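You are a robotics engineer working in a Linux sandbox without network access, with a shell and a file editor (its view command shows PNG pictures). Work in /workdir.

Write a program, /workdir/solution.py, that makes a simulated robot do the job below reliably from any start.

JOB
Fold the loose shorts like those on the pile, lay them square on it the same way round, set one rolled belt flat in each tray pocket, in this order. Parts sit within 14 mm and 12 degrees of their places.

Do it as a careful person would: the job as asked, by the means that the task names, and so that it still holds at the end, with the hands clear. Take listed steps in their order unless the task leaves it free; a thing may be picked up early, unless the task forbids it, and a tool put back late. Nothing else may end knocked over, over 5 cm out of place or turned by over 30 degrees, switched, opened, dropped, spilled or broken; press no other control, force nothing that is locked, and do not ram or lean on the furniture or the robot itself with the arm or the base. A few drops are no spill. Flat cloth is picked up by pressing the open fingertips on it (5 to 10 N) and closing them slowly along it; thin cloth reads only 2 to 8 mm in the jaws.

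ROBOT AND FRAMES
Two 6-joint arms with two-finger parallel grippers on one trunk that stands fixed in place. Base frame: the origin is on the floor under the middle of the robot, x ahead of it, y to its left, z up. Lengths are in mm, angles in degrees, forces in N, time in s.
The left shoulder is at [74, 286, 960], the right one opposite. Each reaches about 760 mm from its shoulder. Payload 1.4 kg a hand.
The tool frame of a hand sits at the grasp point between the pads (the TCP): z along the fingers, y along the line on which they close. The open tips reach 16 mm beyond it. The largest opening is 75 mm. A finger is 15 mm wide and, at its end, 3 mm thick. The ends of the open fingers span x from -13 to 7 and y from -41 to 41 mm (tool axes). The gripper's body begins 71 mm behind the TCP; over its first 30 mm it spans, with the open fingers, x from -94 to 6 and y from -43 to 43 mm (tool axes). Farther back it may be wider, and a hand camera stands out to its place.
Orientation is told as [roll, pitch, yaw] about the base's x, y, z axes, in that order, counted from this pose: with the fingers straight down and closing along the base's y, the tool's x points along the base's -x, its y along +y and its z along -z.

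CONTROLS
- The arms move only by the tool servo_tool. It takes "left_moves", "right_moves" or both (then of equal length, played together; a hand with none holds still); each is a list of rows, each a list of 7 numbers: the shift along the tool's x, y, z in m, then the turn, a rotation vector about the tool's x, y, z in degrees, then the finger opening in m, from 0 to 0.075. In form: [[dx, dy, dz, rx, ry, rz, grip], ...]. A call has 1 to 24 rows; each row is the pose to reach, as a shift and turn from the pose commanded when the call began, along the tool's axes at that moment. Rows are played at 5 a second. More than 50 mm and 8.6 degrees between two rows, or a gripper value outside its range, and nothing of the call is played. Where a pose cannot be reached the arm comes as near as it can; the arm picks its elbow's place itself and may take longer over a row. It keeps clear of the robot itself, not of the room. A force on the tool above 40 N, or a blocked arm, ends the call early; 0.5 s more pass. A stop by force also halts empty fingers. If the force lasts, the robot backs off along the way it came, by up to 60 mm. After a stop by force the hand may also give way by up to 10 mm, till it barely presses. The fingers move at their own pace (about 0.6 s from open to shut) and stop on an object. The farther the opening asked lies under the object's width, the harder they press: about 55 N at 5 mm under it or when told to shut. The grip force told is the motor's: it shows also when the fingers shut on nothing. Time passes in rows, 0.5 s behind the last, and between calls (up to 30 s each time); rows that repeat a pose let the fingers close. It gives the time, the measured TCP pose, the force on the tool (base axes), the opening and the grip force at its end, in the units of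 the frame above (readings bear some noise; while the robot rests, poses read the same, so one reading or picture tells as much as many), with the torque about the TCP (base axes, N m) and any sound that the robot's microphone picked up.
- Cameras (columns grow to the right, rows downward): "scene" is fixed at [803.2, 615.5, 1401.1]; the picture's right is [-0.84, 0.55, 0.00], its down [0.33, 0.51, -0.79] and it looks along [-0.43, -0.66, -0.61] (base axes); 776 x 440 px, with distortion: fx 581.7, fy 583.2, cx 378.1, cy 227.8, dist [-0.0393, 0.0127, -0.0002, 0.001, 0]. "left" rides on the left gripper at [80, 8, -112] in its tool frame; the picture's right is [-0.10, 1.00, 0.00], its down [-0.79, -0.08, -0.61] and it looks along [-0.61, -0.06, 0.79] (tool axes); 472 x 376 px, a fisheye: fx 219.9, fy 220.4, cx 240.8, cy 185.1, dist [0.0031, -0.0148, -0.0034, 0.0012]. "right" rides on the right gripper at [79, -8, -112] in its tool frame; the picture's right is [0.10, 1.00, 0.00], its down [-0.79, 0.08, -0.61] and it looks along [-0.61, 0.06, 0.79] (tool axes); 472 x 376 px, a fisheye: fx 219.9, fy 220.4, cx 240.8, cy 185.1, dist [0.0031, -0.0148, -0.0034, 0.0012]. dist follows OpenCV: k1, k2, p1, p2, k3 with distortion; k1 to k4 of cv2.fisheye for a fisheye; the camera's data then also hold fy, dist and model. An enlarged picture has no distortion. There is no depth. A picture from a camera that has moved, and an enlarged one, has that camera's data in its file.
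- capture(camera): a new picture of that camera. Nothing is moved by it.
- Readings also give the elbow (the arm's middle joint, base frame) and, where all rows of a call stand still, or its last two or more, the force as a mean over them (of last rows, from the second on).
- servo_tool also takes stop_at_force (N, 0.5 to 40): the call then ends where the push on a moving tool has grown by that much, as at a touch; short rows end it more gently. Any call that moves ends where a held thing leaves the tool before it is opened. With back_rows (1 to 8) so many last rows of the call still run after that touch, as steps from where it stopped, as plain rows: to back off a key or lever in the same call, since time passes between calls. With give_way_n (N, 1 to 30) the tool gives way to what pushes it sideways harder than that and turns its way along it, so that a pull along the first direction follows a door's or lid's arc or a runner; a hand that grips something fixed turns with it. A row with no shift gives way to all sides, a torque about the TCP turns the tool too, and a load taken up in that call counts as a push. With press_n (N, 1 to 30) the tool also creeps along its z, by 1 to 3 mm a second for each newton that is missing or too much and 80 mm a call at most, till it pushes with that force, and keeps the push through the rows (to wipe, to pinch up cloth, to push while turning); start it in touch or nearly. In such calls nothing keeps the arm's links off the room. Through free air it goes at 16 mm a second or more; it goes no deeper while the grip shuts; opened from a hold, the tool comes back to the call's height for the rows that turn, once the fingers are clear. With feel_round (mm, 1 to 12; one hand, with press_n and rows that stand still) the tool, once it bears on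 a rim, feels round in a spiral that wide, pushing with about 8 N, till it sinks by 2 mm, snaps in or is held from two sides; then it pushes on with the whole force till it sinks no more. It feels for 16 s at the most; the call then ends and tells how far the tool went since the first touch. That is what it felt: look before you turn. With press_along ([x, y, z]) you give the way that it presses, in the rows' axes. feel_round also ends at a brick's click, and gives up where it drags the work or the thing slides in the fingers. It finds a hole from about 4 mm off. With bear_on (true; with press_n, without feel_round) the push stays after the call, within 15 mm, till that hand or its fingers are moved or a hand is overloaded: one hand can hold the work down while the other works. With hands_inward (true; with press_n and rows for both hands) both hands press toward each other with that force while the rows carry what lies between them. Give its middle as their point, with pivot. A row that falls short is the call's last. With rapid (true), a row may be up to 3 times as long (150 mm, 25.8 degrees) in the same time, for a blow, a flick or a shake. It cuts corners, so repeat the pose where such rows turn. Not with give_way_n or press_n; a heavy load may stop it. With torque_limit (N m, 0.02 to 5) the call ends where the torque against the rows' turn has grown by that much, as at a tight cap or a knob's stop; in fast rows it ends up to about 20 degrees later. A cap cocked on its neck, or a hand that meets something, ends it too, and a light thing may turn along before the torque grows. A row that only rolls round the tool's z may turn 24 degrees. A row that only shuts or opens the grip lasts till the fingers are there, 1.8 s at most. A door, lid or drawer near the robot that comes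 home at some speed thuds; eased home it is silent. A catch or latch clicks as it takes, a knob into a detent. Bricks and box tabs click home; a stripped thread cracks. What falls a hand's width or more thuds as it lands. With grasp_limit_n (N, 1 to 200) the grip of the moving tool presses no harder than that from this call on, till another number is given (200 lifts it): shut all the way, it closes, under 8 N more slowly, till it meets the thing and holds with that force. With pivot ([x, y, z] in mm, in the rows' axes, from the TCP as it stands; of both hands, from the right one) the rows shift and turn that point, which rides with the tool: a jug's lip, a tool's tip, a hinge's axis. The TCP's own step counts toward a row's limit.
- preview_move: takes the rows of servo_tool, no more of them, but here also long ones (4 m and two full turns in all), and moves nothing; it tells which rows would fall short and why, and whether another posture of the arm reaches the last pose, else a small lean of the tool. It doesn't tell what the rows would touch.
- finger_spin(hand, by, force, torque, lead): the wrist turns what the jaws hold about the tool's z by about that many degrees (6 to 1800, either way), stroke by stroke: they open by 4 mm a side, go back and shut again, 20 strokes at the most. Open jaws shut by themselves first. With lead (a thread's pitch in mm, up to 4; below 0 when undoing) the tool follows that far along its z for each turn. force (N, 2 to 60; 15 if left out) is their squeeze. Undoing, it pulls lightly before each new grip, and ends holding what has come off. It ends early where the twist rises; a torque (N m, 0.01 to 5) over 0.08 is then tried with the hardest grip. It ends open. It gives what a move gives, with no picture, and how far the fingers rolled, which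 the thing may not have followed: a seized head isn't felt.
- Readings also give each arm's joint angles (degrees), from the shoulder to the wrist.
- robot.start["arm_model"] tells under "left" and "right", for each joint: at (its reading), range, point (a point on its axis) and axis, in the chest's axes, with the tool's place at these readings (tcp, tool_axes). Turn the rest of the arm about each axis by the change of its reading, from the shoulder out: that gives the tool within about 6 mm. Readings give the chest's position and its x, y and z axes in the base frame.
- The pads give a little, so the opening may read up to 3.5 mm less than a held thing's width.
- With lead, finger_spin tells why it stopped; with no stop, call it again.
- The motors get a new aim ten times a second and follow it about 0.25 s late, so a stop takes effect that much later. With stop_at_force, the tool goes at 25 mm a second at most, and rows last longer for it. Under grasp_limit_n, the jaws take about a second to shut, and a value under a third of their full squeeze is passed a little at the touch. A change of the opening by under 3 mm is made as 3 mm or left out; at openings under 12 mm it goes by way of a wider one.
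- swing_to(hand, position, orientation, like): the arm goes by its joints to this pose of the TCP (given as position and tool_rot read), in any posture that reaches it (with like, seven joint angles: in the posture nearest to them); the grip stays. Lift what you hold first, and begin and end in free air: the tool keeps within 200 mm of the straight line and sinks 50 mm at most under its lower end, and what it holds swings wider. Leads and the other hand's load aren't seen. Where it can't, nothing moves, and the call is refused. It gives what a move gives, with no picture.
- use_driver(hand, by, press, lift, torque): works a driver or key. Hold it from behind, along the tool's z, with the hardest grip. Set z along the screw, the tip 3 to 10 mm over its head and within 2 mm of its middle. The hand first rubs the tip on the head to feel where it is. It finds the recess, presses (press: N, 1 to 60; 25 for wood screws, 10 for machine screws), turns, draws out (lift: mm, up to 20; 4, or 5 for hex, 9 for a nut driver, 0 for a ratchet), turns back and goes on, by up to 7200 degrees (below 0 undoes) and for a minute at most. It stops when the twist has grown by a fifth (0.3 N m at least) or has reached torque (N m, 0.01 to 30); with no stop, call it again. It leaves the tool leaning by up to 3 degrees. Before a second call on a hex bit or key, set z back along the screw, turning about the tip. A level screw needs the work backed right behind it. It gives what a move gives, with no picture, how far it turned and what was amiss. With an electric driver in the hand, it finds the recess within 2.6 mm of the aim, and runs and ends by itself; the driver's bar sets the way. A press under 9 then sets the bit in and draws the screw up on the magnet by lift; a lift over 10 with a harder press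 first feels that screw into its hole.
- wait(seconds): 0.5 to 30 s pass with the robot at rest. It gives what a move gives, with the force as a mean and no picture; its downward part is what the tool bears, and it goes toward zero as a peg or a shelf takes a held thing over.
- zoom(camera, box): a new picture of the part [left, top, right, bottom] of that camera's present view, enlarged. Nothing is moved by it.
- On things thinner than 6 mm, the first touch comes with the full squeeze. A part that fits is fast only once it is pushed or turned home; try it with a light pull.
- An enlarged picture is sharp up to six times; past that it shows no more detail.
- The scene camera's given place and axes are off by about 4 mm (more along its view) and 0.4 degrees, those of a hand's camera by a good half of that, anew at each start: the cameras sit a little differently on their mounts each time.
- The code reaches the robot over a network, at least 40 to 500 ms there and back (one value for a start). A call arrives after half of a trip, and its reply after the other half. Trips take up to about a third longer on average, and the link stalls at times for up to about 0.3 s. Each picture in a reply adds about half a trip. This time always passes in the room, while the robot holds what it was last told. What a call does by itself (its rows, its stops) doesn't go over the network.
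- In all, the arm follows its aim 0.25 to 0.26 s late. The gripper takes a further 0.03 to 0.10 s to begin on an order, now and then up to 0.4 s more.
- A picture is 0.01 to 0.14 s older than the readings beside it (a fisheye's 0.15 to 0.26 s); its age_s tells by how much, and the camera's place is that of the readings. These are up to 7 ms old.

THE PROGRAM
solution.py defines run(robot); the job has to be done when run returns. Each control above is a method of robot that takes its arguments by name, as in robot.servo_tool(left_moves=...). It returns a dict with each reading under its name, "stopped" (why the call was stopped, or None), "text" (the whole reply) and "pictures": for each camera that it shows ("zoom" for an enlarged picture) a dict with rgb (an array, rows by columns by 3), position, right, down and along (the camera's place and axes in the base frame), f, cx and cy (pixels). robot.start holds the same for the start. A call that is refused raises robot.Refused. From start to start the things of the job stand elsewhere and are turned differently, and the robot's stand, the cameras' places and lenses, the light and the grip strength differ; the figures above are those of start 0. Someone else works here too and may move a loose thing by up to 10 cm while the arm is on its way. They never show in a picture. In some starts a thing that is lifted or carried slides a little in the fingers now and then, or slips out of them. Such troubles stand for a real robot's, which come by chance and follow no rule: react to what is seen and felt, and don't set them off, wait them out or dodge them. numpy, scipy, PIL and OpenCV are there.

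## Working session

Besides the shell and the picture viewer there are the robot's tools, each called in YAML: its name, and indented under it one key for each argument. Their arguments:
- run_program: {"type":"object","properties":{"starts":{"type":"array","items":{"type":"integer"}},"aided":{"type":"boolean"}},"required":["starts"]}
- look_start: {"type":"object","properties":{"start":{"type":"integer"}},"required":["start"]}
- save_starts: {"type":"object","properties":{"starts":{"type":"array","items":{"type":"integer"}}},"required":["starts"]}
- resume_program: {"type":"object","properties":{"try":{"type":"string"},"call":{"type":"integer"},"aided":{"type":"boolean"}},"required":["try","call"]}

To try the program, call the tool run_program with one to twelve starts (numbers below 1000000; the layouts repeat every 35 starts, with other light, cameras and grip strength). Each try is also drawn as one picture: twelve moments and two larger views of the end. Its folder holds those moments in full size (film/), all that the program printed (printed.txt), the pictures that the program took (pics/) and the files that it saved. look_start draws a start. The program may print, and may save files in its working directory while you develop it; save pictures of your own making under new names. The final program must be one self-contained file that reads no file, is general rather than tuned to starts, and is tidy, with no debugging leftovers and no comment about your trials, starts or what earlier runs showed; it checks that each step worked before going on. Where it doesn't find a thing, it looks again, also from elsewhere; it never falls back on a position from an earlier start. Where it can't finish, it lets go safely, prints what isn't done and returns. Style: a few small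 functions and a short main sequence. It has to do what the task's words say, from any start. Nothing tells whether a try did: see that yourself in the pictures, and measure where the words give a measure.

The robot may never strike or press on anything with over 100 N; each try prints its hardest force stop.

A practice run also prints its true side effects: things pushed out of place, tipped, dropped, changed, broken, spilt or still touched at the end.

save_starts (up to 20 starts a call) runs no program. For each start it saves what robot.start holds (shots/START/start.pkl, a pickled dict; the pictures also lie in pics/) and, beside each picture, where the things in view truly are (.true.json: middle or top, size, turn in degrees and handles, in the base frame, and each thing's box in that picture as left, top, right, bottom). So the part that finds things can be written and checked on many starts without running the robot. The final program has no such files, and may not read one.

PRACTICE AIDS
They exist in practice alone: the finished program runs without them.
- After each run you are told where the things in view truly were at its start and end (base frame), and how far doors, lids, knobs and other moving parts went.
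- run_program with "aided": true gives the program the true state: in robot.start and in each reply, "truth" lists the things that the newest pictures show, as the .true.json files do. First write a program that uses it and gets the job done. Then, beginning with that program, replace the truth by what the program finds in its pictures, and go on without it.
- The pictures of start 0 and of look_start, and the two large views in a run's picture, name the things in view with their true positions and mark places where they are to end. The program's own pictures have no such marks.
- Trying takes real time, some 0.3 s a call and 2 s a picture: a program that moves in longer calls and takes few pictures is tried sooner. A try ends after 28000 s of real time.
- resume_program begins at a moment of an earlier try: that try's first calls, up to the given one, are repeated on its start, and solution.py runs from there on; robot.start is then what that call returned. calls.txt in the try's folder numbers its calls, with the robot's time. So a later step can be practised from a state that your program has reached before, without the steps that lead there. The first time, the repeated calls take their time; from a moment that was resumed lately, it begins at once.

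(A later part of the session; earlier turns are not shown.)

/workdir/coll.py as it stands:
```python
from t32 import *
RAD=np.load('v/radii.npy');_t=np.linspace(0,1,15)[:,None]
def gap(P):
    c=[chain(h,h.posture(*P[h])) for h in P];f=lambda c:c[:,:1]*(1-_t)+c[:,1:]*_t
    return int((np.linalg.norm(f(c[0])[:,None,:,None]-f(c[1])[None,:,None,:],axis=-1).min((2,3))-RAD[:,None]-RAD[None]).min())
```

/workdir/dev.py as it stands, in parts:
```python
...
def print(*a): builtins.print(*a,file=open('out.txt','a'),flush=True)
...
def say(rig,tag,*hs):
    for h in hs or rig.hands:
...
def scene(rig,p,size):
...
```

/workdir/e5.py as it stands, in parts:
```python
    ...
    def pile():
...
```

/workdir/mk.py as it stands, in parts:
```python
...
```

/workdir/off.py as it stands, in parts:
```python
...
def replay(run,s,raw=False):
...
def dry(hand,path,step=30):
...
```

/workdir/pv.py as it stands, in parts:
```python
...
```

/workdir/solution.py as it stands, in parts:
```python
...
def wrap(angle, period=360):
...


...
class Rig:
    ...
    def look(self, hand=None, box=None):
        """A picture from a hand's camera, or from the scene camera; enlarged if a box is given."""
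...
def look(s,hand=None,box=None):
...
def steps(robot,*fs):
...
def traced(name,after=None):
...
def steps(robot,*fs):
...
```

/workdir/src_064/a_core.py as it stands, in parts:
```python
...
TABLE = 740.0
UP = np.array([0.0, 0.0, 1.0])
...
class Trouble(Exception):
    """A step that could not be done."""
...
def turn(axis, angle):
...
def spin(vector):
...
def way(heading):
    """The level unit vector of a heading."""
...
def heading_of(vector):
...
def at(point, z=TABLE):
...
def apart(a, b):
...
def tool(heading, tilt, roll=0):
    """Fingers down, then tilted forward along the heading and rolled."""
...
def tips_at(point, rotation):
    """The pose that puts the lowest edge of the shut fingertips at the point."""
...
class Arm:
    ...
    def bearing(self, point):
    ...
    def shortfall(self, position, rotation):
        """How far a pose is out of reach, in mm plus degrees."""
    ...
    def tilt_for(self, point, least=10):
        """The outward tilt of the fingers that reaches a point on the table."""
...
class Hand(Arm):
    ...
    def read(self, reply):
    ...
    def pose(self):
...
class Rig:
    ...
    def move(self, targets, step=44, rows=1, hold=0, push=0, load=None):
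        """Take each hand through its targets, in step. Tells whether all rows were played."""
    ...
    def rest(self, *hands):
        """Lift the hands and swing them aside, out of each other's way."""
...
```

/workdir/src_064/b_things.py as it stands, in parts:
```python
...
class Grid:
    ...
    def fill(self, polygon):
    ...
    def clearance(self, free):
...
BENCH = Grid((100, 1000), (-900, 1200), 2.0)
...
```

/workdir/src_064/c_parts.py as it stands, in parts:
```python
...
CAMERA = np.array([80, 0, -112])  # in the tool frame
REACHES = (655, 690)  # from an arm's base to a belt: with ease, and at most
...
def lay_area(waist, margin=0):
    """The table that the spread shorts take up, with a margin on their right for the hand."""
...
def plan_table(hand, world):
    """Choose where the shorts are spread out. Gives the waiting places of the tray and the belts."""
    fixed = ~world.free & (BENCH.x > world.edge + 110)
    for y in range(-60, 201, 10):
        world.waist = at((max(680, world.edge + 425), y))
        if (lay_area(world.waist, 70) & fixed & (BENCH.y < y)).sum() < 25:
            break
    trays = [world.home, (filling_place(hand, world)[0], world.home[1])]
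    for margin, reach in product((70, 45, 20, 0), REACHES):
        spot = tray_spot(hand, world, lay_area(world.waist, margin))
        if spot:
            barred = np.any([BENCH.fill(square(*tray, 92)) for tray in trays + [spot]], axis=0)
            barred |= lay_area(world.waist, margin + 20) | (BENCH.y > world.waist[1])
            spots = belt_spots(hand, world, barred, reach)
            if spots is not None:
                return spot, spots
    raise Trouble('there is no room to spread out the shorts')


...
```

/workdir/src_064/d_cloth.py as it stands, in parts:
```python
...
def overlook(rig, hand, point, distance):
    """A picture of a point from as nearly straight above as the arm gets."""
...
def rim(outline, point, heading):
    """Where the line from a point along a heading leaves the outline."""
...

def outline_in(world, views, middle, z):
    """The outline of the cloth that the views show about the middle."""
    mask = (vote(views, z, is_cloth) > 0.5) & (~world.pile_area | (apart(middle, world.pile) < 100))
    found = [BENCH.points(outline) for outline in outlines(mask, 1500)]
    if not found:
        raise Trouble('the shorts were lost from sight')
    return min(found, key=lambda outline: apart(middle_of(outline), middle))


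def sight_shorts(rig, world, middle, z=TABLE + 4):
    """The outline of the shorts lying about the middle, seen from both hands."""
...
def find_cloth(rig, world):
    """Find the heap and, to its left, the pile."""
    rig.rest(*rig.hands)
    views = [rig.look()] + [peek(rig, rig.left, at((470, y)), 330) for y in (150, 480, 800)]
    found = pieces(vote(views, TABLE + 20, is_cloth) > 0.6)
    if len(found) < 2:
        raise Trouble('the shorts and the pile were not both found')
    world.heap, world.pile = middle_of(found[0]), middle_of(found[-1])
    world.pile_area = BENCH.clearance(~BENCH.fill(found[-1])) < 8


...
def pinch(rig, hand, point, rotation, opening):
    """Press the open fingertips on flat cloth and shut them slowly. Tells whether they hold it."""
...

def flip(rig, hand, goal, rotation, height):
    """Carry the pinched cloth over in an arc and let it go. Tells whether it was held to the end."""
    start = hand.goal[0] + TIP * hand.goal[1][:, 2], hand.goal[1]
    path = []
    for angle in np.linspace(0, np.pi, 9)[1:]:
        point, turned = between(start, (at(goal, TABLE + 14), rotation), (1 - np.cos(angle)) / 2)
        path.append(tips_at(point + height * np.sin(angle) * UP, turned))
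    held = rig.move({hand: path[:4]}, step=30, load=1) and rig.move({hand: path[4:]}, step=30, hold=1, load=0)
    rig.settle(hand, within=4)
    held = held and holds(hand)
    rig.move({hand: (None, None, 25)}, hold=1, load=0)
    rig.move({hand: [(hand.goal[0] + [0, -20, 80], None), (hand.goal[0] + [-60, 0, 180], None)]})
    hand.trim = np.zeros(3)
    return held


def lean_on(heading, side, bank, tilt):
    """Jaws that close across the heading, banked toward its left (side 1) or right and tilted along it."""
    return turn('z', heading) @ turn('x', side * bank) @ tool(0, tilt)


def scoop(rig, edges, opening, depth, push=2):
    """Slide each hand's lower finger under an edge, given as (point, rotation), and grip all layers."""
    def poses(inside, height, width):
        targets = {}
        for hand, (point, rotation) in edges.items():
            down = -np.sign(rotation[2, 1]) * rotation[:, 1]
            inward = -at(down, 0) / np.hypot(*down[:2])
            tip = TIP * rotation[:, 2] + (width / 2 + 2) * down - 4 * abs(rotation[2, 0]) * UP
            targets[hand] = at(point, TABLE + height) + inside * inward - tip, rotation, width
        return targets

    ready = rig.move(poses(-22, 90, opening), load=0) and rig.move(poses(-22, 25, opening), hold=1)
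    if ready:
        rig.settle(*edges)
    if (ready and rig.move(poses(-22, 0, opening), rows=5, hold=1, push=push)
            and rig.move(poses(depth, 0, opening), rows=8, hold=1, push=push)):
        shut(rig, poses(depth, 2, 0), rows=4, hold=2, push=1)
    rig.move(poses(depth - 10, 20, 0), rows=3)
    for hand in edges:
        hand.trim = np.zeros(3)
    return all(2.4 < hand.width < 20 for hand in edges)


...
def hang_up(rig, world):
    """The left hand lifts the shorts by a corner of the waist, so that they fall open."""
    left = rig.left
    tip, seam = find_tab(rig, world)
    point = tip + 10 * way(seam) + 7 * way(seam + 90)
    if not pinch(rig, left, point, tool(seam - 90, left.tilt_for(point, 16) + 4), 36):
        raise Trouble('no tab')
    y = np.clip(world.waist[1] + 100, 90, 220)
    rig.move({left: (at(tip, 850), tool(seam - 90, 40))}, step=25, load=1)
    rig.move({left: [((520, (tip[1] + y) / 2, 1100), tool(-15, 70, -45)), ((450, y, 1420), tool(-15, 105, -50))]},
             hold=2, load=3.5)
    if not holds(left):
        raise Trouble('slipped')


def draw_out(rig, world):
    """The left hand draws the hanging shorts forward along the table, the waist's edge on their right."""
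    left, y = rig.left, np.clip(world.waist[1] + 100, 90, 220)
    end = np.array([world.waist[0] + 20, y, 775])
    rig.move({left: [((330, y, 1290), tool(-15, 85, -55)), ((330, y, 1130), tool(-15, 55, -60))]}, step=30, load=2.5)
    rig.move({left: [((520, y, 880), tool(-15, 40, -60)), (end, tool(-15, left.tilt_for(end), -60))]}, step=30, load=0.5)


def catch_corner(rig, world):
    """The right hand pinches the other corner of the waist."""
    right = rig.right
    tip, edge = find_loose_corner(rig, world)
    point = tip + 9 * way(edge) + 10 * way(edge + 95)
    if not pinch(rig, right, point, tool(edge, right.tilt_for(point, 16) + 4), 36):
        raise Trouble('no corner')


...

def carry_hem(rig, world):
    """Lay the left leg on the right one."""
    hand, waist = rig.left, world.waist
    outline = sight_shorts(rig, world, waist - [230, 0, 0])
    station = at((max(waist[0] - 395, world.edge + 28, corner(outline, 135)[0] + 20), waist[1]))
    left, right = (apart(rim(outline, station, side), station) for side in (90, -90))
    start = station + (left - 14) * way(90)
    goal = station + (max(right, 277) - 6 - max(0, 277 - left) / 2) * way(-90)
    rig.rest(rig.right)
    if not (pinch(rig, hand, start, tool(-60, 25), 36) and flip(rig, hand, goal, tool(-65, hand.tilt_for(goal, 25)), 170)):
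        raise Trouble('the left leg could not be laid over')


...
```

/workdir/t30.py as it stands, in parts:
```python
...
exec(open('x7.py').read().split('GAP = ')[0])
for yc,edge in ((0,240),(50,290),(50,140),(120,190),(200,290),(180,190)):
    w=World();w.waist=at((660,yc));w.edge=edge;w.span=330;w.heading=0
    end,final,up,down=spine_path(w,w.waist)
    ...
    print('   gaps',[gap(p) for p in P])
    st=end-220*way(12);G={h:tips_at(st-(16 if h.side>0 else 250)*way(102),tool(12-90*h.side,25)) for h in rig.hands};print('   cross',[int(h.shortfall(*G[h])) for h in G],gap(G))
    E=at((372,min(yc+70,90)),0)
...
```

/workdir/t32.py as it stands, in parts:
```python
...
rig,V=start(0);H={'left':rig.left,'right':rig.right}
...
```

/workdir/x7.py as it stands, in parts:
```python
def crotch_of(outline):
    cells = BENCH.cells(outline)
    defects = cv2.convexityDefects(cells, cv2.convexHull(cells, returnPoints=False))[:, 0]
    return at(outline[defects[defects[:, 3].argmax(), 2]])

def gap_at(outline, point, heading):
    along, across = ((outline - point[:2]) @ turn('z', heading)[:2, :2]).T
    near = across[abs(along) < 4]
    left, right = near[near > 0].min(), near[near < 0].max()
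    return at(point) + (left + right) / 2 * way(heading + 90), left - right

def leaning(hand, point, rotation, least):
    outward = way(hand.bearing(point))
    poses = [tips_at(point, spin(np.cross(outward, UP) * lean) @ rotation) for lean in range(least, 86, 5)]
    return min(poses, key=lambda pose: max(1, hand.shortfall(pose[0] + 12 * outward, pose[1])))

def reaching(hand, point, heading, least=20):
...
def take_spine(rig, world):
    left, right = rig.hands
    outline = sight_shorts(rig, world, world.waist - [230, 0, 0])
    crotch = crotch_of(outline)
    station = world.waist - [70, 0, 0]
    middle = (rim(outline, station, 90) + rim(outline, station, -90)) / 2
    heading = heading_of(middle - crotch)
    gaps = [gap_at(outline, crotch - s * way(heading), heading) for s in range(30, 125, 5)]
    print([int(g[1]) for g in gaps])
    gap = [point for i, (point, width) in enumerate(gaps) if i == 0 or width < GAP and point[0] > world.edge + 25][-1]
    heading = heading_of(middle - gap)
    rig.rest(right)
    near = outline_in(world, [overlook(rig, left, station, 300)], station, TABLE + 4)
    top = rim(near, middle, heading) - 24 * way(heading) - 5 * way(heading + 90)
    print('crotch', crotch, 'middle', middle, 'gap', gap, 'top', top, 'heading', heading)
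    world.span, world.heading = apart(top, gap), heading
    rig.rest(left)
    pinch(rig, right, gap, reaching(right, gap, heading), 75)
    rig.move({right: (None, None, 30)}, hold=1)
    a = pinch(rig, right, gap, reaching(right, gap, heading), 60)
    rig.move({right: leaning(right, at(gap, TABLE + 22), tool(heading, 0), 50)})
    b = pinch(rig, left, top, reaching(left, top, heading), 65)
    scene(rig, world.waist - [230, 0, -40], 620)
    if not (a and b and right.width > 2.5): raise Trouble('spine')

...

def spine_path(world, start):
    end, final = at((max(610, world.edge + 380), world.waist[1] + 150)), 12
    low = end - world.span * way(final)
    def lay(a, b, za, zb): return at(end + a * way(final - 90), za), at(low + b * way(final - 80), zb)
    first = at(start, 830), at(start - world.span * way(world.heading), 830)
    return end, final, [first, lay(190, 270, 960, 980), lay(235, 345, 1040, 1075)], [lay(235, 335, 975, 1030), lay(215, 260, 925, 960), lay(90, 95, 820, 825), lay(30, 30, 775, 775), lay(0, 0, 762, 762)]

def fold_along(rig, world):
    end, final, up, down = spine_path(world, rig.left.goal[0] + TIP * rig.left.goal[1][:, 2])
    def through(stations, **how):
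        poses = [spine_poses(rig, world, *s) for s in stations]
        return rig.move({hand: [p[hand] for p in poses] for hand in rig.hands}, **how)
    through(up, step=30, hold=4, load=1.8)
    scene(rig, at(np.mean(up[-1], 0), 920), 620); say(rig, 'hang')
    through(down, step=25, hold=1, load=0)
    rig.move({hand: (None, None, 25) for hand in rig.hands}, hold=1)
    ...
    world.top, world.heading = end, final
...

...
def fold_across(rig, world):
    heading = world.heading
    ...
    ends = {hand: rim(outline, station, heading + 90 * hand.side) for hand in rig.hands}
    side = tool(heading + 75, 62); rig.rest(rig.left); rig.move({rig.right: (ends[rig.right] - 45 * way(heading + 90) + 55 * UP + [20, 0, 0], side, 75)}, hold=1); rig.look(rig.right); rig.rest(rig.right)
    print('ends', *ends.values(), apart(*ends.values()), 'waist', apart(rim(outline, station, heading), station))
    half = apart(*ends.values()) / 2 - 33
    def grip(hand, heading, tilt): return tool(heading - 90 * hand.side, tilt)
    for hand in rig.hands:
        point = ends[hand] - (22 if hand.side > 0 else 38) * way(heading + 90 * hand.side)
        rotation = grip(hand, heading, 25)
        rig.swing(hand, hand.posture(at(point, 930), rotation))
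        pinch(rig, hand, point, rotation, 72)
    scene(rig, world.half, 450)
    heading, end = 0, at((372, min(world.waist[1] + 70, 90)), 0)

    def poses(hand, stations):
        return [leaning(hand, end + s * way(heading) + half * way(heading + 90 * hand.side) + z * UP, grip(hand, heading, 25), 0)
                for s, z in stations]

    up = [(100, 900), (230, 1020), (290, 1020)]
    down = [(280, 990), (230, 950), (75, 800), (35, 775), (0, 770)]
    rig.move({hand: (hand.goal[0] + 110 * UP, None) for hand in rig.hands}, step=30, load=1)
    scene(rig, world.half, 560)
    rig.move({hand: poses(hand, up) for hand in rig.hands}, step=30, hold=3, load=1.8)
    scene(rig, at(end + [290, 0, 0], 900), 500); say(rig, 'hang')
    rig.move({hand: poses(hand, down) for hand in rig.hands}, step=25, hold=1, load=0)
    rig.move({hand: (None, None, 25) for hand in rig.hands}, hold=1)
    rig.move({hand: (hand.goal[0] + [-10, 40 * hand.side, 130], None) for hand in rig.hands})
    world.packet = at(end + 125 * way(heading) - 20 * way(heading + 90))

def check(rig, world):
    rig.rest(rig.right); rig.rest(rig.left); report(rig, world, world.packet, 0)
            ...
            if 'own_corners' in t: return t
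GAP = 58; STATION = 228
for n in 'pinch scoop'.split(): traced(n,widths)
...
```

View /workdir/v/a.png

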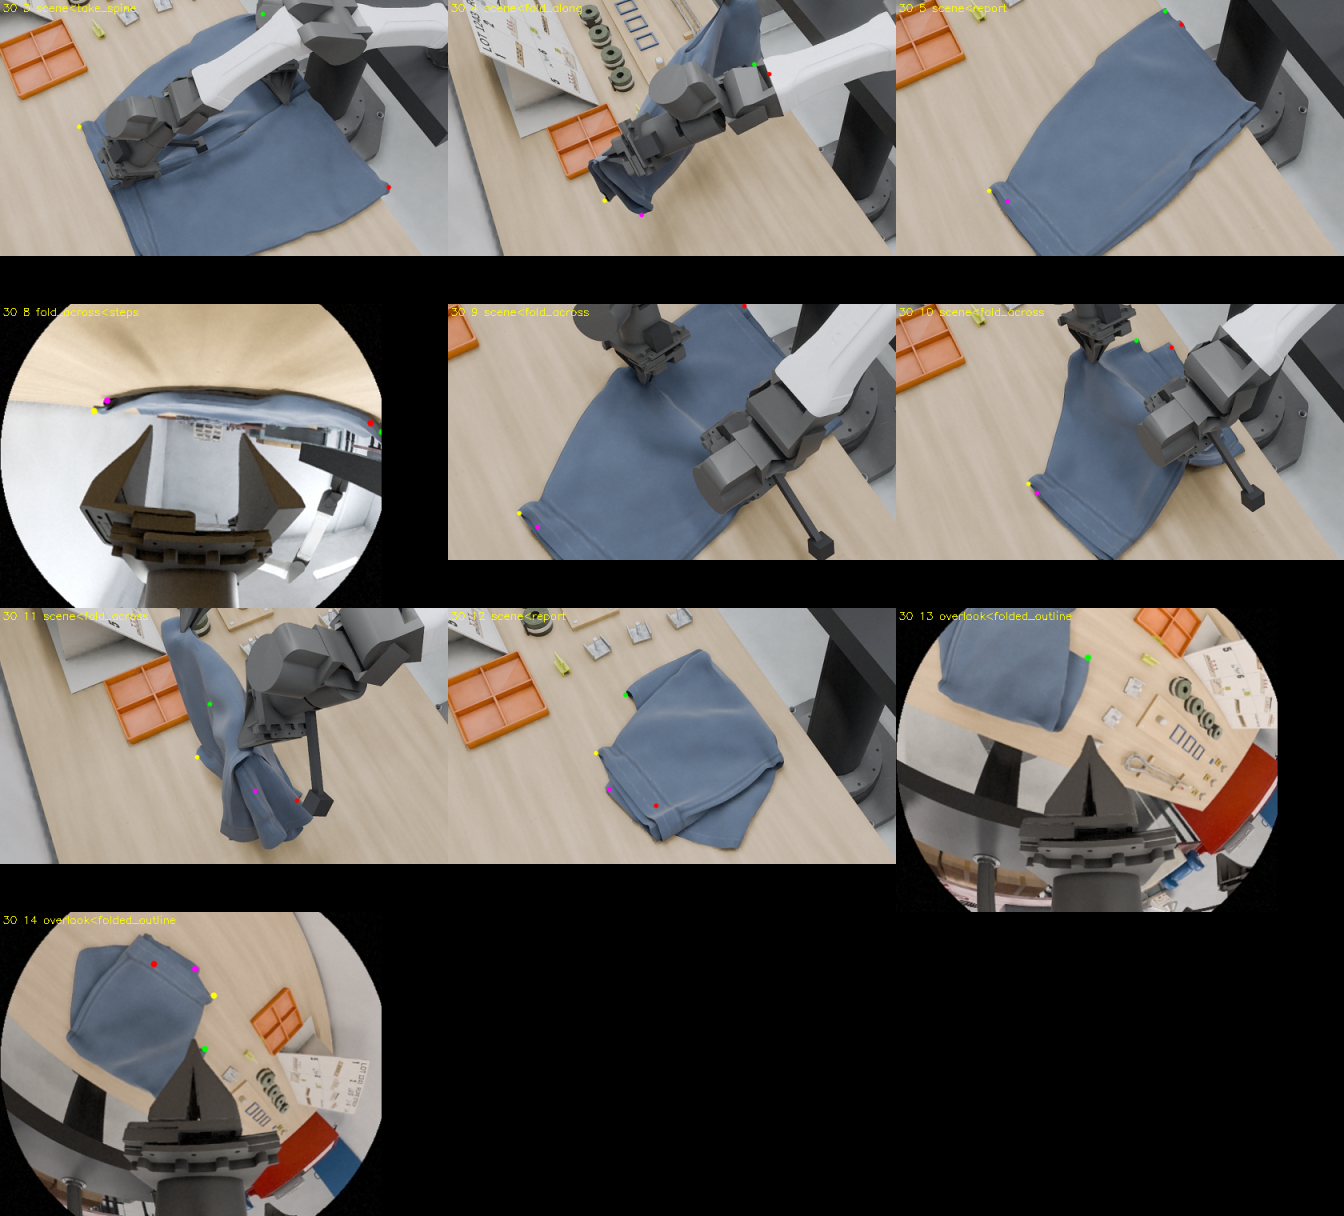

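```bash
cd /workdir && python3 - <<'E'
s=open('x7.py').read()
s=s.replace("- 5 * way(heading + 90)","- 9 * way(heading + 90)")
s=s.replace("a = pinch(rig, right, gap, reaching(right, gap, heading), 60)","a = pinch(rig, right, gap - 7 * way(heading + 90), reaching(right, gap, heading), 72)")
a=s.index("def spine_path");b=s.index("def fold_along")
s=s[:a]+'''def spine_path(world, start):
    end, final = at((max(600, world.edge + 370), world.waist[1] + 205)), 18
    low = end - world.span * way(final)
    def lay(a, b, za, zb): return at(end + a * way(final - 100), za), at(low + b * way(final - 90), zb)
    first = at(start, 830), at(start - world.span * way(world.heading), 830)
    return end, final, [first, lay(250, 290, 960, 980), lay(305, 385, 1020, 1070)], [lay(300, 375, 960, 1025), lay(280, 320, 920, 965), lay(135, 140, 800, 810), lay(70, 70, 768, 770), lay(0, 0, 758, 758)]

'''+s[b:]
a=s.index("    side = tool(");b=s.index("def check")
s=s[:a]+'''    print('ends', *ends.values(), apart(*ends.values()), 'waist', apart(rim(outline, station, heading), station))
    edges = {hand: (ends[hand], lean_on(heading, -hand.side, 57, 0)) for hand in rig.hands}
    scoop(rig, edges, 45, 18, push=1)
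    scene(rig, world.half, 450)
    half = apart(*(hand.goal[0] for hand in rig.hands)) / 2 - 2
    heading, end = 0, at((372, min(world.waist[1] + 70, 90)), 0)

    def poses(hand, stations):
        return [(end + s * way(heading) + (half + out) * way(heading + 90 * hand.side) + z * UP,
                 lean_on(heading + hand.side * yaw, -hand.side, bank, tilt))
                for s, out, z, bank, yaw, tilt in stations]

    up = [(100, 0, 900, 65, 15, 0), (230, 0, 1020, 75, 30, 0), (290, 0, 1020, 80, 35, 0)]
    down = [(280, 0, 990, 80, 35, 0), (230, 0, 950, 75, 25, 0), (75, 0, 800, 60, 5, 15),
            (35, 0, 775, 55, 0, 20), (0, 0, 770, 55, 0, 20)]
    away = [(-5, 53, 795, 55, 0, 20), (-5, 73, 850, 55, 0, 20), (-5, 73, 930, 30, 0, 10)]
    rig.move({hand: (hand.goal[0] + 110 * UP, None) for hand in rig.hands}, step=30, load=1)
    scene(rig, world.half, 560)
    rig.move({hand: poses(hand, up) for hand in rig.hands}, step=30, hold=3, load=1.8)
    scene(rig, at(end + [290, 0, 0], 900), 500); say(rig, 'hang')
    rig.move({hand: poses(hand, down) for hand in rig.hands}, step=25, hold=1, load=0)
    rig.move({hand: (None, None, 20) for hand in rig.hands}, hold=1)
    rig.move({hand: poses(hand, away) for hand in rig.hands})
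    world.packet = at(end + 125 * way(heading) - 20 * way(heading + 90))

'''+s[b:]
s=s.replace("STATION = 228","STATION = 212")
open('x7.py','w').write(s)
s=open('t30.py').read()
s=s[:s.index("    st=end-220")]+"""    st=end-212*way(18);G={h:(at(st-(0 if h.side>0 else 260)*way(108),760),lean_on(18,-h.side,57,0)) for h in rig.hands};print('   cross',[int(h.shortfall(*G[h])) for h in G],gap(G),[(G[h][0]-G[h][1]@[44,0,135]).astype(int) for h in G],[(G[h][0]+G[h][1]@CAMERA).astype(int) for h in G])
"""
s=s.replace("w.waist=at((660,yc))","w.waist=at((645+.3*yc,yc))").replace("(200,290)","(190,290)")
open('t30.py','w').write(s)
E
python3 t30.py;./mk.py x7.py 064_start30 carry_hem take_spine
```

```text
0 240 left (0, 5) [ 640  -88 1027] [603 206 773] [45, 55, 65, 60, 55, 30, 24, 24] 567
0 240 right (0, 6) [ 377 -281 1088] [294  94 770] [45, 45, 45, 45, 45, 45, 45, 45] 279
   gaps [149, 191, 205, 202, 192, 188, 174, 161]
   cross [0, 1] 199 [array([415, 260, 833]), array([ 565, -201,  833])] [array([303, 204, 820]), array([ 441, -221,  820])]
50 290 left (0, 6) [ 688  -39 1025] [652 255 773] [45, 59, 75, 65, 59, 40, 34, 29] 594
50 290 right (0, 5) [ 428 -233 1088] [343 144 770] [45, 45, 45, 45, 45, 45, 45, 45] 307
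   gaps [133, 184, 204, 198, 187, 170, 147, 117]
   cross [0, 11] 199 [array([465, 310, 833]), array([ 615, -151,  833])] [array([353, 254, 820]), array([ 491, -171,  820])]
50 140 left (0, 7) [ 630  -39 1029] [593 255 773] [45, 45, 59, 55, 50, 25, 24, 24] 558
50 140 right (0, 5) [ 368 -233 1088] [284 144 770] [45, 45, 45, 45, 45, 45, 45, 45] 279
   gaps [133, 191, 200, 197, 189, 170, 164, 148]
   cross [0, 0] 199 [array([405, 310, 833]), array([ 555, -151,  833])] [array([293, 254, 820]), array([ 431, -171,  820])]
120 190 left (0, 6) [ 631   28 1031] [593 324 773] [39, 39, 50, 45, 40, 25, 24, 24] 567
120 190 right (0, 6) [ 368 -165 1088] [285 213 770] [45, 45, 45, 45, 45, 45, 45, 45] 285
   gaps [83, 188, 193, 190, 186, 148, 137, 118]
   cross [0, 0] 199 [array([405, 380, 833]), array([555, -81, 833])] [array([293, 324, 820]), array([ 431, -101,  820])]
190 290 left (0, 5) [ 689   97 1029] [652 393 773] [45, 50, 59, 55, 50, 35, 29, 29] 601
190 290 right (0, 10) [ 429  -96 1088] [344 284 770] [45, 45, 45, 45, 45, 45, 45, 45] 341
   gaps [60, 163, 186, 184, 175, 104, 72, 47]
   cross [0, 16] 199 [array([465, 450, 833]), array([615, -11, 833])] [array([353, 394, 820]), array([491, -31, 820])]
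180 190 left (0, 8) [ 630   87 1031] [593 383 773] [45, 40, 50, 40, 40, 25, 24, 24] 561
180 190 right (0, 8) [ 369 -107 1088] [285 273 770] [45, 45, 45, 45, 45, 45, 45, 45] 289
   gaps [65, 170, 187, 186, 181, 122, 111, 91]
   cross [0, 3] 199 [array([405, 440, 833]), array([555, -21, 833])] [array([293, 384, 820]), array([431, -41, 820])]
runs/064_start30 call 265 t 363.4
```

```bash
cd /workdir && sed -i 's/world.edge + 370/world.edge + 340/; s/edges = {hand: (ends\[hand\], lean_on(heading, -hand.side, 57, 0))/edges = {hand: (ends[hand], lean_on(heading - 12 * (hand is rig.right), -hand.side, 57, 0))/' x7.py && sed -i 's/lean_on(18,/lean_on(18-12*(h.side<0),/' t30.py && python3 t30.py | grep cross;./mk.py x7.py 064_start30 carry_hem take_spine
```

```text
   cross [0, 0] 199 [array([405, 260, 833]), array([ 534, -215,  833])] [array([293, 204, 820]), array([ 408, -209,  820])]
   cross [0, 0] 199 [array([435, 310, 833]), array([ 564, -165,  833])] [array([323, 254, 820]), array([ 438, -159,  820])]
   cross [0, 0] 199 [array([405, 310, 833]), array([ 534, -165,  833])] [array([293, 254, 820]), array([ 408, -159,  820])]
   cross [0, 0] 199 [array([405, 380, 833]), array([534, -95, 833])] [array([293, 324, 820]), array([408, -89, 820])]
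   cross [0, 0] 199 [array([435, 450, 833]), array([564, -25, 833])] [array([323, 394, 820]), array([438, -19, 820])]
   cross [0, 0] 199 [array([405, 440, 833]), array([534, -35, 833])] [array([293, 384, 820]), array([408, -29, 820])]
runs/064_start30 call 265 t 363.4
```

resume_program:
  try: "064_start30"
  call: 265
  aided: true

```text
start 30: the program ran to its end; ended at 519 s after 100 calls; force stops 0; side effects: none; picture: runs/074_start30/film.png
truly, at the start (base frame, mm): blue work shorts middle [477.0, 528.0, 773.0], its own corners (two of the hem, then the upper outer ends) [[429.0, 537.0, 741.0], [444.0, 423.0, 741.0], [552.0, 416.0, 747.0], [570.0, 541.0, 742.0]], the middle of its top edge [509.0, 457.0, 741.0], 18% lying open; orange tray middle [703.0, 32.0, 751.0], turned -54.0 degrees; rolled belt middle [357.0, -5.0, 758.0], turned 134.0 degrees; rolled belt middle [500.0, -77.0, 758.0], turned 36.0 degrees; rolled belt middle [539.0, 293.0, 758.0], turned -92.0 degrees; rolled belt middle [503.0, 212.0, 758.0], turned 11.0 degrees; looped wire rope middle [380.0, -465.0, 759.0], turned -90.0 degrees; rope rest middle [380.0, -450.0, 747.0], turned -90.0 degrees; clip body middle [370.0, -160.0, 759.0], turned -86.0 degrees; clip body middle [455.0, -164.0, 759.0], turned -97.0 degrees; clip body middle [540.0, -168.0, 759.0], turned -81.0 degrees; clip saddle middle [375.0, -730.0, 744.0], turned -96.0 degrees; clip saddle middle [460.0, -730.0, 744.0], turned -85.0 degrees; lot tag middle [615.0, -160.0, 759.0], turned -82.0 degrees
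truly, at the end (base frame, mm): blue work shorts middle [469.0, 94.0, 751.0], its own corners (two of the hem, then the upper outer ends) [[585.0, -28.0, 750.0], [525.0, -23.0, 741.0], [605.0, 32.0, 775.0], [585.0, 37.0, 747.0]], the middle of its top edge [614.0, 205.0, 745.0], 29% lying open; orange tray middle [747.0, -151.0, 751.0], turned -89.0 degrees; rolled belt middle [618.0, -279.0, 758.0], turned 91.0 degrees; rolled belt middle [613.0, -361.0, 758.0], turned 3.0 degrees; rolled belt middle [614.0, -529.0, 758.0], turned 164.0 degrees; rolled belt middle [615.0, -445.0, 758.0], turned -53.0 degrees; looped wire rope middle [380.0, -465.0, 759.0], turned -90.0 degrees; rope rest middle [380.0, -450.0, 747.0], turned -90.0 degrees; lot tag middle [615.0, -160.0, 759.0], turned -82.0 degrees; clip body middle [540.0, -168.0, 759.0], turned -81.0 degrees; clip body middle [455.0, -164.0, 759.0], turned -97.0 degrees; clip body middle [370.0, -160.0, 759.0], turned -86.0 degrees; clip saddle middle [375.0, -730.0, 744.0], turned -96.0 degrees
```

```bash
cd /workdir; r=$(ls runs | tail -1); echo $r; cat runs/$r/out.txt; python3 pv.py ${r:0:3} 30 'scene:scene,folded_outline,right:fold_across<'
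```

```text
074_start30
== take_spine t 0 real 8
[35, 37, 39, 39, 41, 41, 45, 45, 47, 49, 51, 51, 53, 55, 55, 55, 57, 57, 61]
crotch [458. 204. 740.] middle [645. 207. 740.] gap [342.9 209.  740. ] top [710.  197.6 740. ] heading -0.37294546238948895
400 pinch ( right [342.9 209.  740. ] R 75) -> True
      w 0.0 1.3
425 pinch ( right [342.9 202.  740. ] R 72) -> True
      w 0.0 4.0
443 pinch ( left [710.  197.6 740. ] R 65) -> True
      w 7.1 4.0
== fold_along t 444.5 real 255
hang t=450.8 l p=[ 661.2  106.1 1041.1] e=[ 1.2 -0.9 10.4] re=[-0.3 -1.5 -0.5] w=7.1 q=[11 49 38 38 82 49]
hang t=450.8 r p=[ 365.5  -95.2 1087.9] e=[ 3.3  4.  -0.7] re=[ 0.5 -0.  -0.1] w=4.0 q=[35 -7 96 46 91 -3]
== fold_across t 460.2 real 336
[[-489, -222, -14], [-475, -241, 5], [-8, -173, 22], [-22, -166, -6], [0, 0, 0]] 0.46 778.0
ends [422.5 357.5 740. ] [501.1 115.7 740. ] 254.30701357101373 waist 232.71635837047793
486 scoop ( {left:([422.5 357.5 740. ] R) right:([501.1 115.7 740. ] R)} 45 18) -> True
      w 3.6 3.6
hang t=495.1 l p=[ 657.4  212.5 1028.5] e=[-4.6 -6.9  8.5] re=[-0.3 -1.  -1.7] w=3.6 q=[-9 58 48  7 23 72]
hang t=495.1 r p=[ 655.1  -30.9 1029.3] e=[-6.9  8.5  9.3] re=[ 0.3 -1.3  1.8] w=3.6 q=[ 12  53  60 -11  47  75]
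== check t 503.4 real 452
[[-29, -233, 5], [-89, -228, -4], [-9, -173, 30], [-29, -168, 2], [0, 0, 0]] 0.29 780.0
518 lie_of (..) -> ([474.9  83.5 740. ] -1.6 [273.2 282.8])
== end t 517.6 real 465
```

View /workdir/v/a.png

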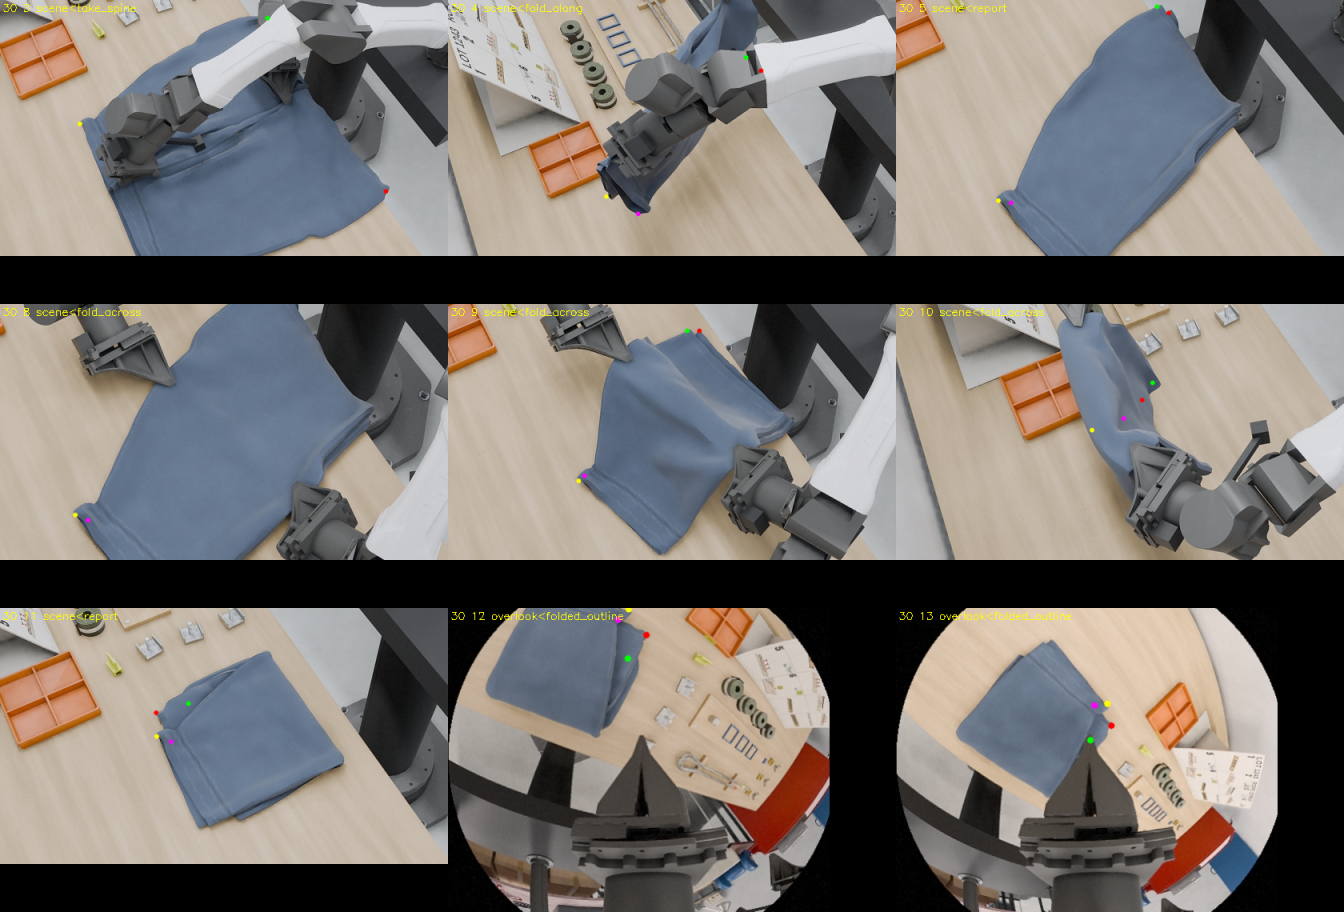

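```bash
cd /workdir && python3 - <<'E'
s=open('src/d_cloth.py').read()
# drop flip, carry, smooth
a=s.index("def flip(");b=s.index("def lean_on(");s=s[:a]+'''def reaching(hand, point, heading):
    """The most upright tool, closing across the heading, that reaches a point on the table."""
    rotations = [tool(heading, tilt) for tilt in range(20, 48, 3)]
    beyond = point + 8 * way(hand.bearing(point))
    return next((rotation for rotation in rotations if hand.shortfall(*tips_at(beyond, rotation)) < 1), rotations[-1])


def leaning(hand, point, heading, least):
    """The pose at the point with jaws that close across the heading, leaned outward as far as the reach needs."""
    outward = way(hand.bearing(point))
    poses = [tips_at(point, spin(np.cross(outward, UP) * lean) @ tool(heading, 0)) for lean in range(least, 86, 5)]
    return next((pose for pose in poses if hand.shortfall(pose[0] + 12 * outward, pose[1]) < 1), poses[-1])


'''+s[b:]
s=s.replace("def scoop(rig, edges, opening, depth, push=2):","def scoop(rig, edges, opening, depth, push=1):")
s=s.replace("np.clip(world.waist[1] + 100, 90, 220)","np.clip(world.waist[1] + 100, 90, 170)")
s=s.replace("end = np.array([world.waist[0] + 20, y, 775])","end = np.array([700, y, 775])")
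s=s.replace("tool(edge, right.tilt_for(point, 16) + 4), 36)","tool(edge, right.tilt_for(point, 26) + 4), 36)")
s=s.replace('''def outline_in(''','''def crotch_of(outline):
    """The bottom of the outline's deepest notch."""
    cells = BENCH.cells(outline)
    notches = cv2.convexityDefects(cells, cv2.convexHull(cells, returnPoints=False))[:, 0]
    return at(outline[notches[notches[:, 3].argmax(), 2]])


def gap_at(outline, point, heading):
    """Middle and width of the gap between the legs at the point."""
    along, across = ((outline - point[:2]) @ turn('z', heading)[:2, :2]).T
    near = across[abs(along) < 4]
    left, right = near[near > 0].min(initial=100), near[near < 0].max(initial=-100)
    return at(point) + (left + right) / 2 * way(heading + 90), left - right


def outline_in(''')
s=s[:s.index("def carry_hem")]+'''def find_spine(rig, world):
    """Where to pinch the waist's middle and the two inseams, a little right of the line between them."""
    outline = sight_shorts(rig, world, world.waist - [230, 0, 0])
    crotch, hips = crotch_of(outline), world.waist - [70, 0, 0]
    middle = (rim(outline, hips, 90) + rim(outline, hips, -90)) / 2
    heading = heading_of(middle - crotch)
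    gaps = [gap_at(outline, crotch - s * way(heading), heading) for s in range(30, 125, 5)]
    gap = [gaps[0][0], *(point for point, width in gaps if width < 58 and point[0] > max(world.edge + 25, 290))][-1]
    heading = heading_of(middle - gap)
    rig.rest(rig.right)
    top = rim(outline_in(world, [overlook(rig, rig.left, hips, 300)], hips, TABLE + 4), middle, heading)
    rig.rest(rig.left)
    return top - 24 * way(heading) - 9 * way(heading + 90), gap, heading


def take_spine(rig, world):
    """The right hand draws the legs together and pinches both inseams; the left one pinches the waist's middle."""
    left, right = rig.hands
    top, gap, heading = find_spine(rig, world)
    rotation = reaching(right, gap, heading)
    pinch(rig, right, gap, rotation, 75)
    for _ in range(3):
        rig.move({right: (None, None, 30)}, hold=1)
        if pinch(rig, right, gap - 7 * way(heading + 90), rotation, 72) and right.width > 2.5:
            break
    else:
        raise Trouble('the inseams could not be pinched')
    rig.move({right: leaning(right, at(gap, TABLE + 22), heading, 50)})
    if not pinch(rig, left, top, reaching(left, top, heading), 65):
        raise Trouble('the waist could not be pinched')
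    world.spine = top, gap


def fold_along(rig, world):
    """Lift the shorts by their middle line, so that the halves hang together, and draw them onto the table."""
    span, heading = apart(*world.spine) - 4, 18
    end = at((max(600, world.edge + 340), world.waist[1] + 205))

    def ends(top_short, top_z, gap_short, gap_z):
        return (at(end + top_short * way(heading - 100), top_z),
                at(end - span * way(heading) + gap_short * way(heading - 90), gap_z))

    def paths(stations):
        lines = [(top, (gap - top) * span / np.linalg.norm(gap - top)) for top, gap in stations]
        return {rig.left: [leaning(rig.left, top, heading_of(-line), 25) for top, line in lines],
                rig.right: [leaning(rig.right, top + line, heading_of(-line), 45) for top, line in lines]}

    up = [[at(point, 830) for point in world.spine], ends(250, 960, 290, 980), ends(305, 1020, 385, 1070)]
    down = [ends(300, 960, 375, 1025), ends(280, 920, 320, 965), ends(135, 800, 140, 810),
            ends(70, 768, 70, 770), ends(0, 758, 0, 758)]
    up, down = paths(up), paths(down)
    rig.move(up, step=30, hold=4, load=1.8)
    rig.move(down, step=25, hold=1, load=0)
    held = all(map(holds, rig.hands))
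    rig.move({hand: (None, None, 25) for hand in rig.hands}, hold=1)
    rig.move({hand: (hand.goal[0] + [0, 20 * hand.side, 165 + 35 * hand.side], None) for hand in rig.hands})
    world.half = end, heading
    if not held:
        raise Trouble('the shorts slipped out of the fingers')


SLANT = 0


def fold_across(rig, world):
    """Both hands lift the halved shorts by their middle and lay them down again, the waist on top."""
    top, heading = world.half
    station = top - 100 * way(heading + 90) - 200 * way(heading)
    outline = sight_shorts(rig, world, station, TABLE + 6)
    heading = heading_of(rim(outline, station + 160 * way(heading), heading + 90) - rim(outline, station, heading + 90))
    station = rim(outline, station, heading) - 250 * way(heading)
    edges = {hand: (rim(outline, station, heading + 90 * hand.side), lean_on(heading - yaw, -hand.side, 57, 0))
             for hand, yaw in zip(rig.hands, (0, 12))}
    if not scoop(rig, edges, 45, 18):
        raise Trouble('the halved shorts could not be taken up')
    half = apart(*(hand.goal[0] for hand in rig.hands)) / 2 - 2
    end = at((372, min(world.waist[1] + 70, 90)), 0)

    def poses(hand, stations):
        path = []
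        for s, out, z, slope, bank, yaw, tilt in stations:
            rolled = turn('x', slope * SLANT)
            path.append((end + s * way(-SLANT) + z * UP + rolled @ [0, (half + out) * hand.side, 0],
                         rolled @ lean_on(hand.side * yaw, -hand.side, bank, tilt)))
        return path

    up = [(100, 0, 900, 0.5, 65, 15, 0), (230, 0, 1020, 1, 75, 30, 0), (290, 0, 1030, 1, 80, 35, 0)]
    down = [(280, 0, 990, 1, 80, 35, 0), (230, 0, 950, 1, 75, 25, 0), (75, 0, 800, 0.3, 60, 5, 15),
            (35, 0, 775, 0, 55, 0, 20), (0, 0, 770, 0, 55, 0, 20)]
    away = [(-5, 53, 795, 0, 55, 0, 20), (-5, 73, 850, 0, 55, 0, 20), (-5, 73, 930, 0, 30, 0, 10)]
    rig.move({hand: (hand.goal[0] + 110 * UP, None) for hand in rig.hands}, step=30, load=1)
    rig.move({hand: poses(hand, up) for hand in rig.hands}, step=30, hold=3, load=1.8)
    rig.move({hand: poses(hand, down) for hand in rig.hands}, step=25, hold=1, load=0)
    rig.move({hand: (None, None, 20) for hand in rig.hands}, hold=1)
    rig.move({hand: poses(hand, away) for hand in rig.hands})
    world.packet = at(end + [110, -15, 0])
'''
s=s.replace("    world.pile_area = BENCH.clearance(~BENCH.fill(found[-1])) < 8\n","    world.pile_area = BENCH.clearance(~BENCH.fill(found[-1])) < 8\n")
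open('src/d_cloth.py','w').write(s)
s=open('src/c_parts.py').read()
s=s.replace("""    for y in range(-60, 201, 10):
        world.waist = at((max(680, world.edge + 425), y))
        if (lay_area(world.waist, 70) & fixed & (BENCH.y < y)).sum() < 25:""","""    for y in range(int(np.clip(world.pile[1] - 470, 0, 120)), 201, 10):
        world.waist = at((645 + 0.3 * y, y))
        if (lay_area(world.waist, 30) & fixed & (BENCH.y < y)).sum() < 25:""")
s=s.replace("product((70, 45, 20, 0), REACHES)","product((45, 20, 0), REACHES)")
open('src/c_parts.py','w').write(s)
E
cat t23.py; cat > t33.py <<'E'
from coll import *
for yc in (0,20,120):
  for SL in (0,10):
    half=125;end=at((372,min(yc+70,90)),0)
    def poses(hand, stations):
        path = []
        for s, out, z, slope, bank, yaw, tilt in stations:
            rolled = turn('x', slope * SL)
            path.append((end + s * way(-SL) + z * UP + rolled @ [0, (half + out) * hand.side, 0], rolled @ lean_on(hand.side * yaw, -hand.side, bank, tilt)))
        return path
    up = [(100, 0, 900, 0.5, 65, 15, 0), (230, 0, 1020, 1, 75, 30, 0), (290, 0, 1030, 1, 80, 35, 0)]
    down = [(280, 0, 990, 1, 80, 35, 0), (230, 0, 950, 1, 75, 25, 0), (75, 0, 800, 0.3, 60, 5, 15),(35, 0, 775, 0, 55, 0, 20), (0, 0, 770, 0, 55, 0, 20)]
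    print(yc,SL,[[int(h.shortfall(*p)) for p in poses(h,up+down)] for h in rig.hands],[dry(h,poses(h,up+down))[:2] for h in rig.hands])
E
python3 t33.py
```

```text
from off import *
src=open('tv.py').read();exec(src[src.index('def ortho'):src.index('ims=[]')])
def load(run,s,stage='clear_table'):
    R=glob.glob(f'runs/{run}*_start{s}')[0];S=[x for x in pickle.load(open(R+'/states.pkl','rb')) if x[0]==stage]
    st=pickle.loads(S[-1][2]);w=World();w.__dict__.update(st['world']);return w
if __name__=='__main__':
  ims=[]
  for s in (5,0,14,30,2,18):
    rig,V=replay('061',s);w=load('061',s);W=[v for v in V if v.e['t']<120 and v.hand]
    im=ortho(W,(100,1000,-900,1200),2.0)[::-1,::-1].copy()
    for o in outlines(w.free,50): cv2.polylines(im,[o],1,(0,255,0))
    for h in rig.hands:
        for r in (655,690): cv2.circle(im,tuple(map(int,BENCH.cells(h.base))),r//2,(0,0,255))
    spot,spots=plan_table(rig.right,w);cv2.polylines(im,[BENCH.cells(np.r_[SEAM,SEAM[::-1]*[1,-1]]+w.waist[:2])],1,(255,255,0));cv2.polylines(im,[BENCH.cells(square(*spot,75))],1,(255,0,255))
    for p in spots.values(): cv2.circle(im,tuple(map(int,BENCH.cells(p))),14,(255,0,255))
    print(s,w.edge,w.waist,w.pile);ims.append(im[::-1,::-1].copy())
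  mont(ims,'v/a.png',2,.9)
0 0 [[0, 0, 0, 0, 0, 0, 0, 0], [0, 0, 0, 0, 0, 0, 0, 0]] [(0, 7), (0, 6)]
0 10 [[0, 0, 0, 0, 0, 0, 0, 0], [0, 0, 0, 0, 0, 0, 0, 0]] [(0, 8), (0, 6)]
20 0 [[0, 0, 0, 0, 0, 0, 0, 0], [0, 0, 0, 0, 0, 0, 0, 0]] [(0, 8), (0, 6)]
20 10 [[0, 0, 0, 0, 0, 0, 0, 0], [0, 0, 0, 0, 0, 0, 0, 0]] [(0, 8), (0, 6)]
120 0 [[0, 0, 0, 0, 0, 0, 0, 0], [0, 0, 0, 0, 0, 0, 0, 0]] [(0, 8), (0, 6)]
120 10 [[0, 0, 0, 0, 0, 0, 0, 0], [0, 0, 0, 0, 0, 0, 0, 0]] [(0, 8), (0, 6)]
```

```bash
cd /workdir && python3 - <<'E'
s=open('src/d_cloth.py').read()
s=s.replace("""    station = top - 100 * way(heading + 90) - 200 * way(heading)
    outline = sight_shorts(rig, world, station, TABLE + 6)
    heading = heading_of(rim(outline, station + 160 * way(heading), heading + 90) - rim(outline, station, heading + 90))
    station = rim(outline, station, heading) - 250 * way(heading)
""","""    station = top - 110 * way(heading + 90) - 226 * way(heading)
    rig.rest(rig.right)
    outline = sight_shorts(rig, world, station, TABLE + 6)
""")
open('src/d_cloth.py','w').write(s)
E
cat > x9.py <<'E'
for n in 'lie_of find_spine'.split(): traced(n)
for n in 'pinch scoop'.split(): traced(n,widths)
REF={}
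def shorts_truth(*vs):
    for v in vs:
        for t in v.truth or []:
            if 'own_corners' in t: return t
def packet_turn(rig,world,expected):
    g=rig.left.pose()[0]+10*rig.left.pose()[1][:,2];vs=[scene(rig,g+[90,-130,-40],520),rig.look(rig.left)]
    if rig.left.bearing(g)>15:
        p=at((400,np.clip(world.pile[1]-640,-130,170)),1130)
        rig.move({rig.right:(p,tool(heading_of(world.pile-p)-8,48))},hold=1);vs.append(rig.look(rig.right))
    t=shorts_truth(*vs);m=np.array(t['centre']);a=heading_of(m-g)
    REF.setdefault('a',a);a=wrap(a-REF['a'])
    print('turn',round(expected,1),round(a,1),'grip',g,'w',rig.left.width,'d',round(apart(m,g)));say(rig,'',rig.left)
    return a
def see(name,where):
    def f(rig,world):
        global SLANT
        SLANT=10*(world.pile[0]<430 or world.pile[1]<470)
        p,h=where(world);t=shorts_truth(scene(rig,p,600))
        if t: print(name,((np.array(t['own_corners']+[t['centre']])-t['neck'])@turn('z',h)).astype(int).tolist(),t['neck'],t['lies_open'],t['top_z'],'slant',SLANT)
    f.__name__=name;f.__code__=f.__code__.replace(co_name=name);return f
def ending(rig,world):
    rig.rest(rig.left);v=scene(rig,world.pile,480)
    for t in v.truth:
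        if 'shorts' in t['name']: print({k:t[k] for k in t if k!='box'})
def run(robot): steps(robot,survey,find_cloth,clear_table,hang_up,draw_out,catch_corner,lay_out,see('flat',lambda w:(w.waist-[230,0,0],0)),take_spine,fold_along,see('half',lambda w:(w.half[0]-[180,180,0],18)),fold_across,see('folded',lambda w:(w.packet,0)),stack,ending,fill_tray)
E
python3 - <<'E'
import os;os.chdir('/workdir')
from off import *
rig,V=replay('074',30);print([t for t in V[-2].truth if 'shorts' in t['name']])
E
./mk.py x9.py; python3 -m pyflakes solution.py 2>/dev/null | head
```

```text
[{'name': 'blue work shorts', 'centre': [469.0, 94.0, 751.0], 'corners': [[614.0, 205.0, 745.0], [355.0, 224.0, 764.0], [352.0, -43.0, 756.0], [585.0, -28.0, 750.0]], 'top_z': 780.0, 'own_corners': [[585.0, -28.0, 750.0], [525.0, -23.0, 741.0], [605.0, 32.0, 775.0], [585.0, 37.0, 747.0]], 'lies_open': 0.29, 'neck': [614.0, 205.0, 745.0]}]
```

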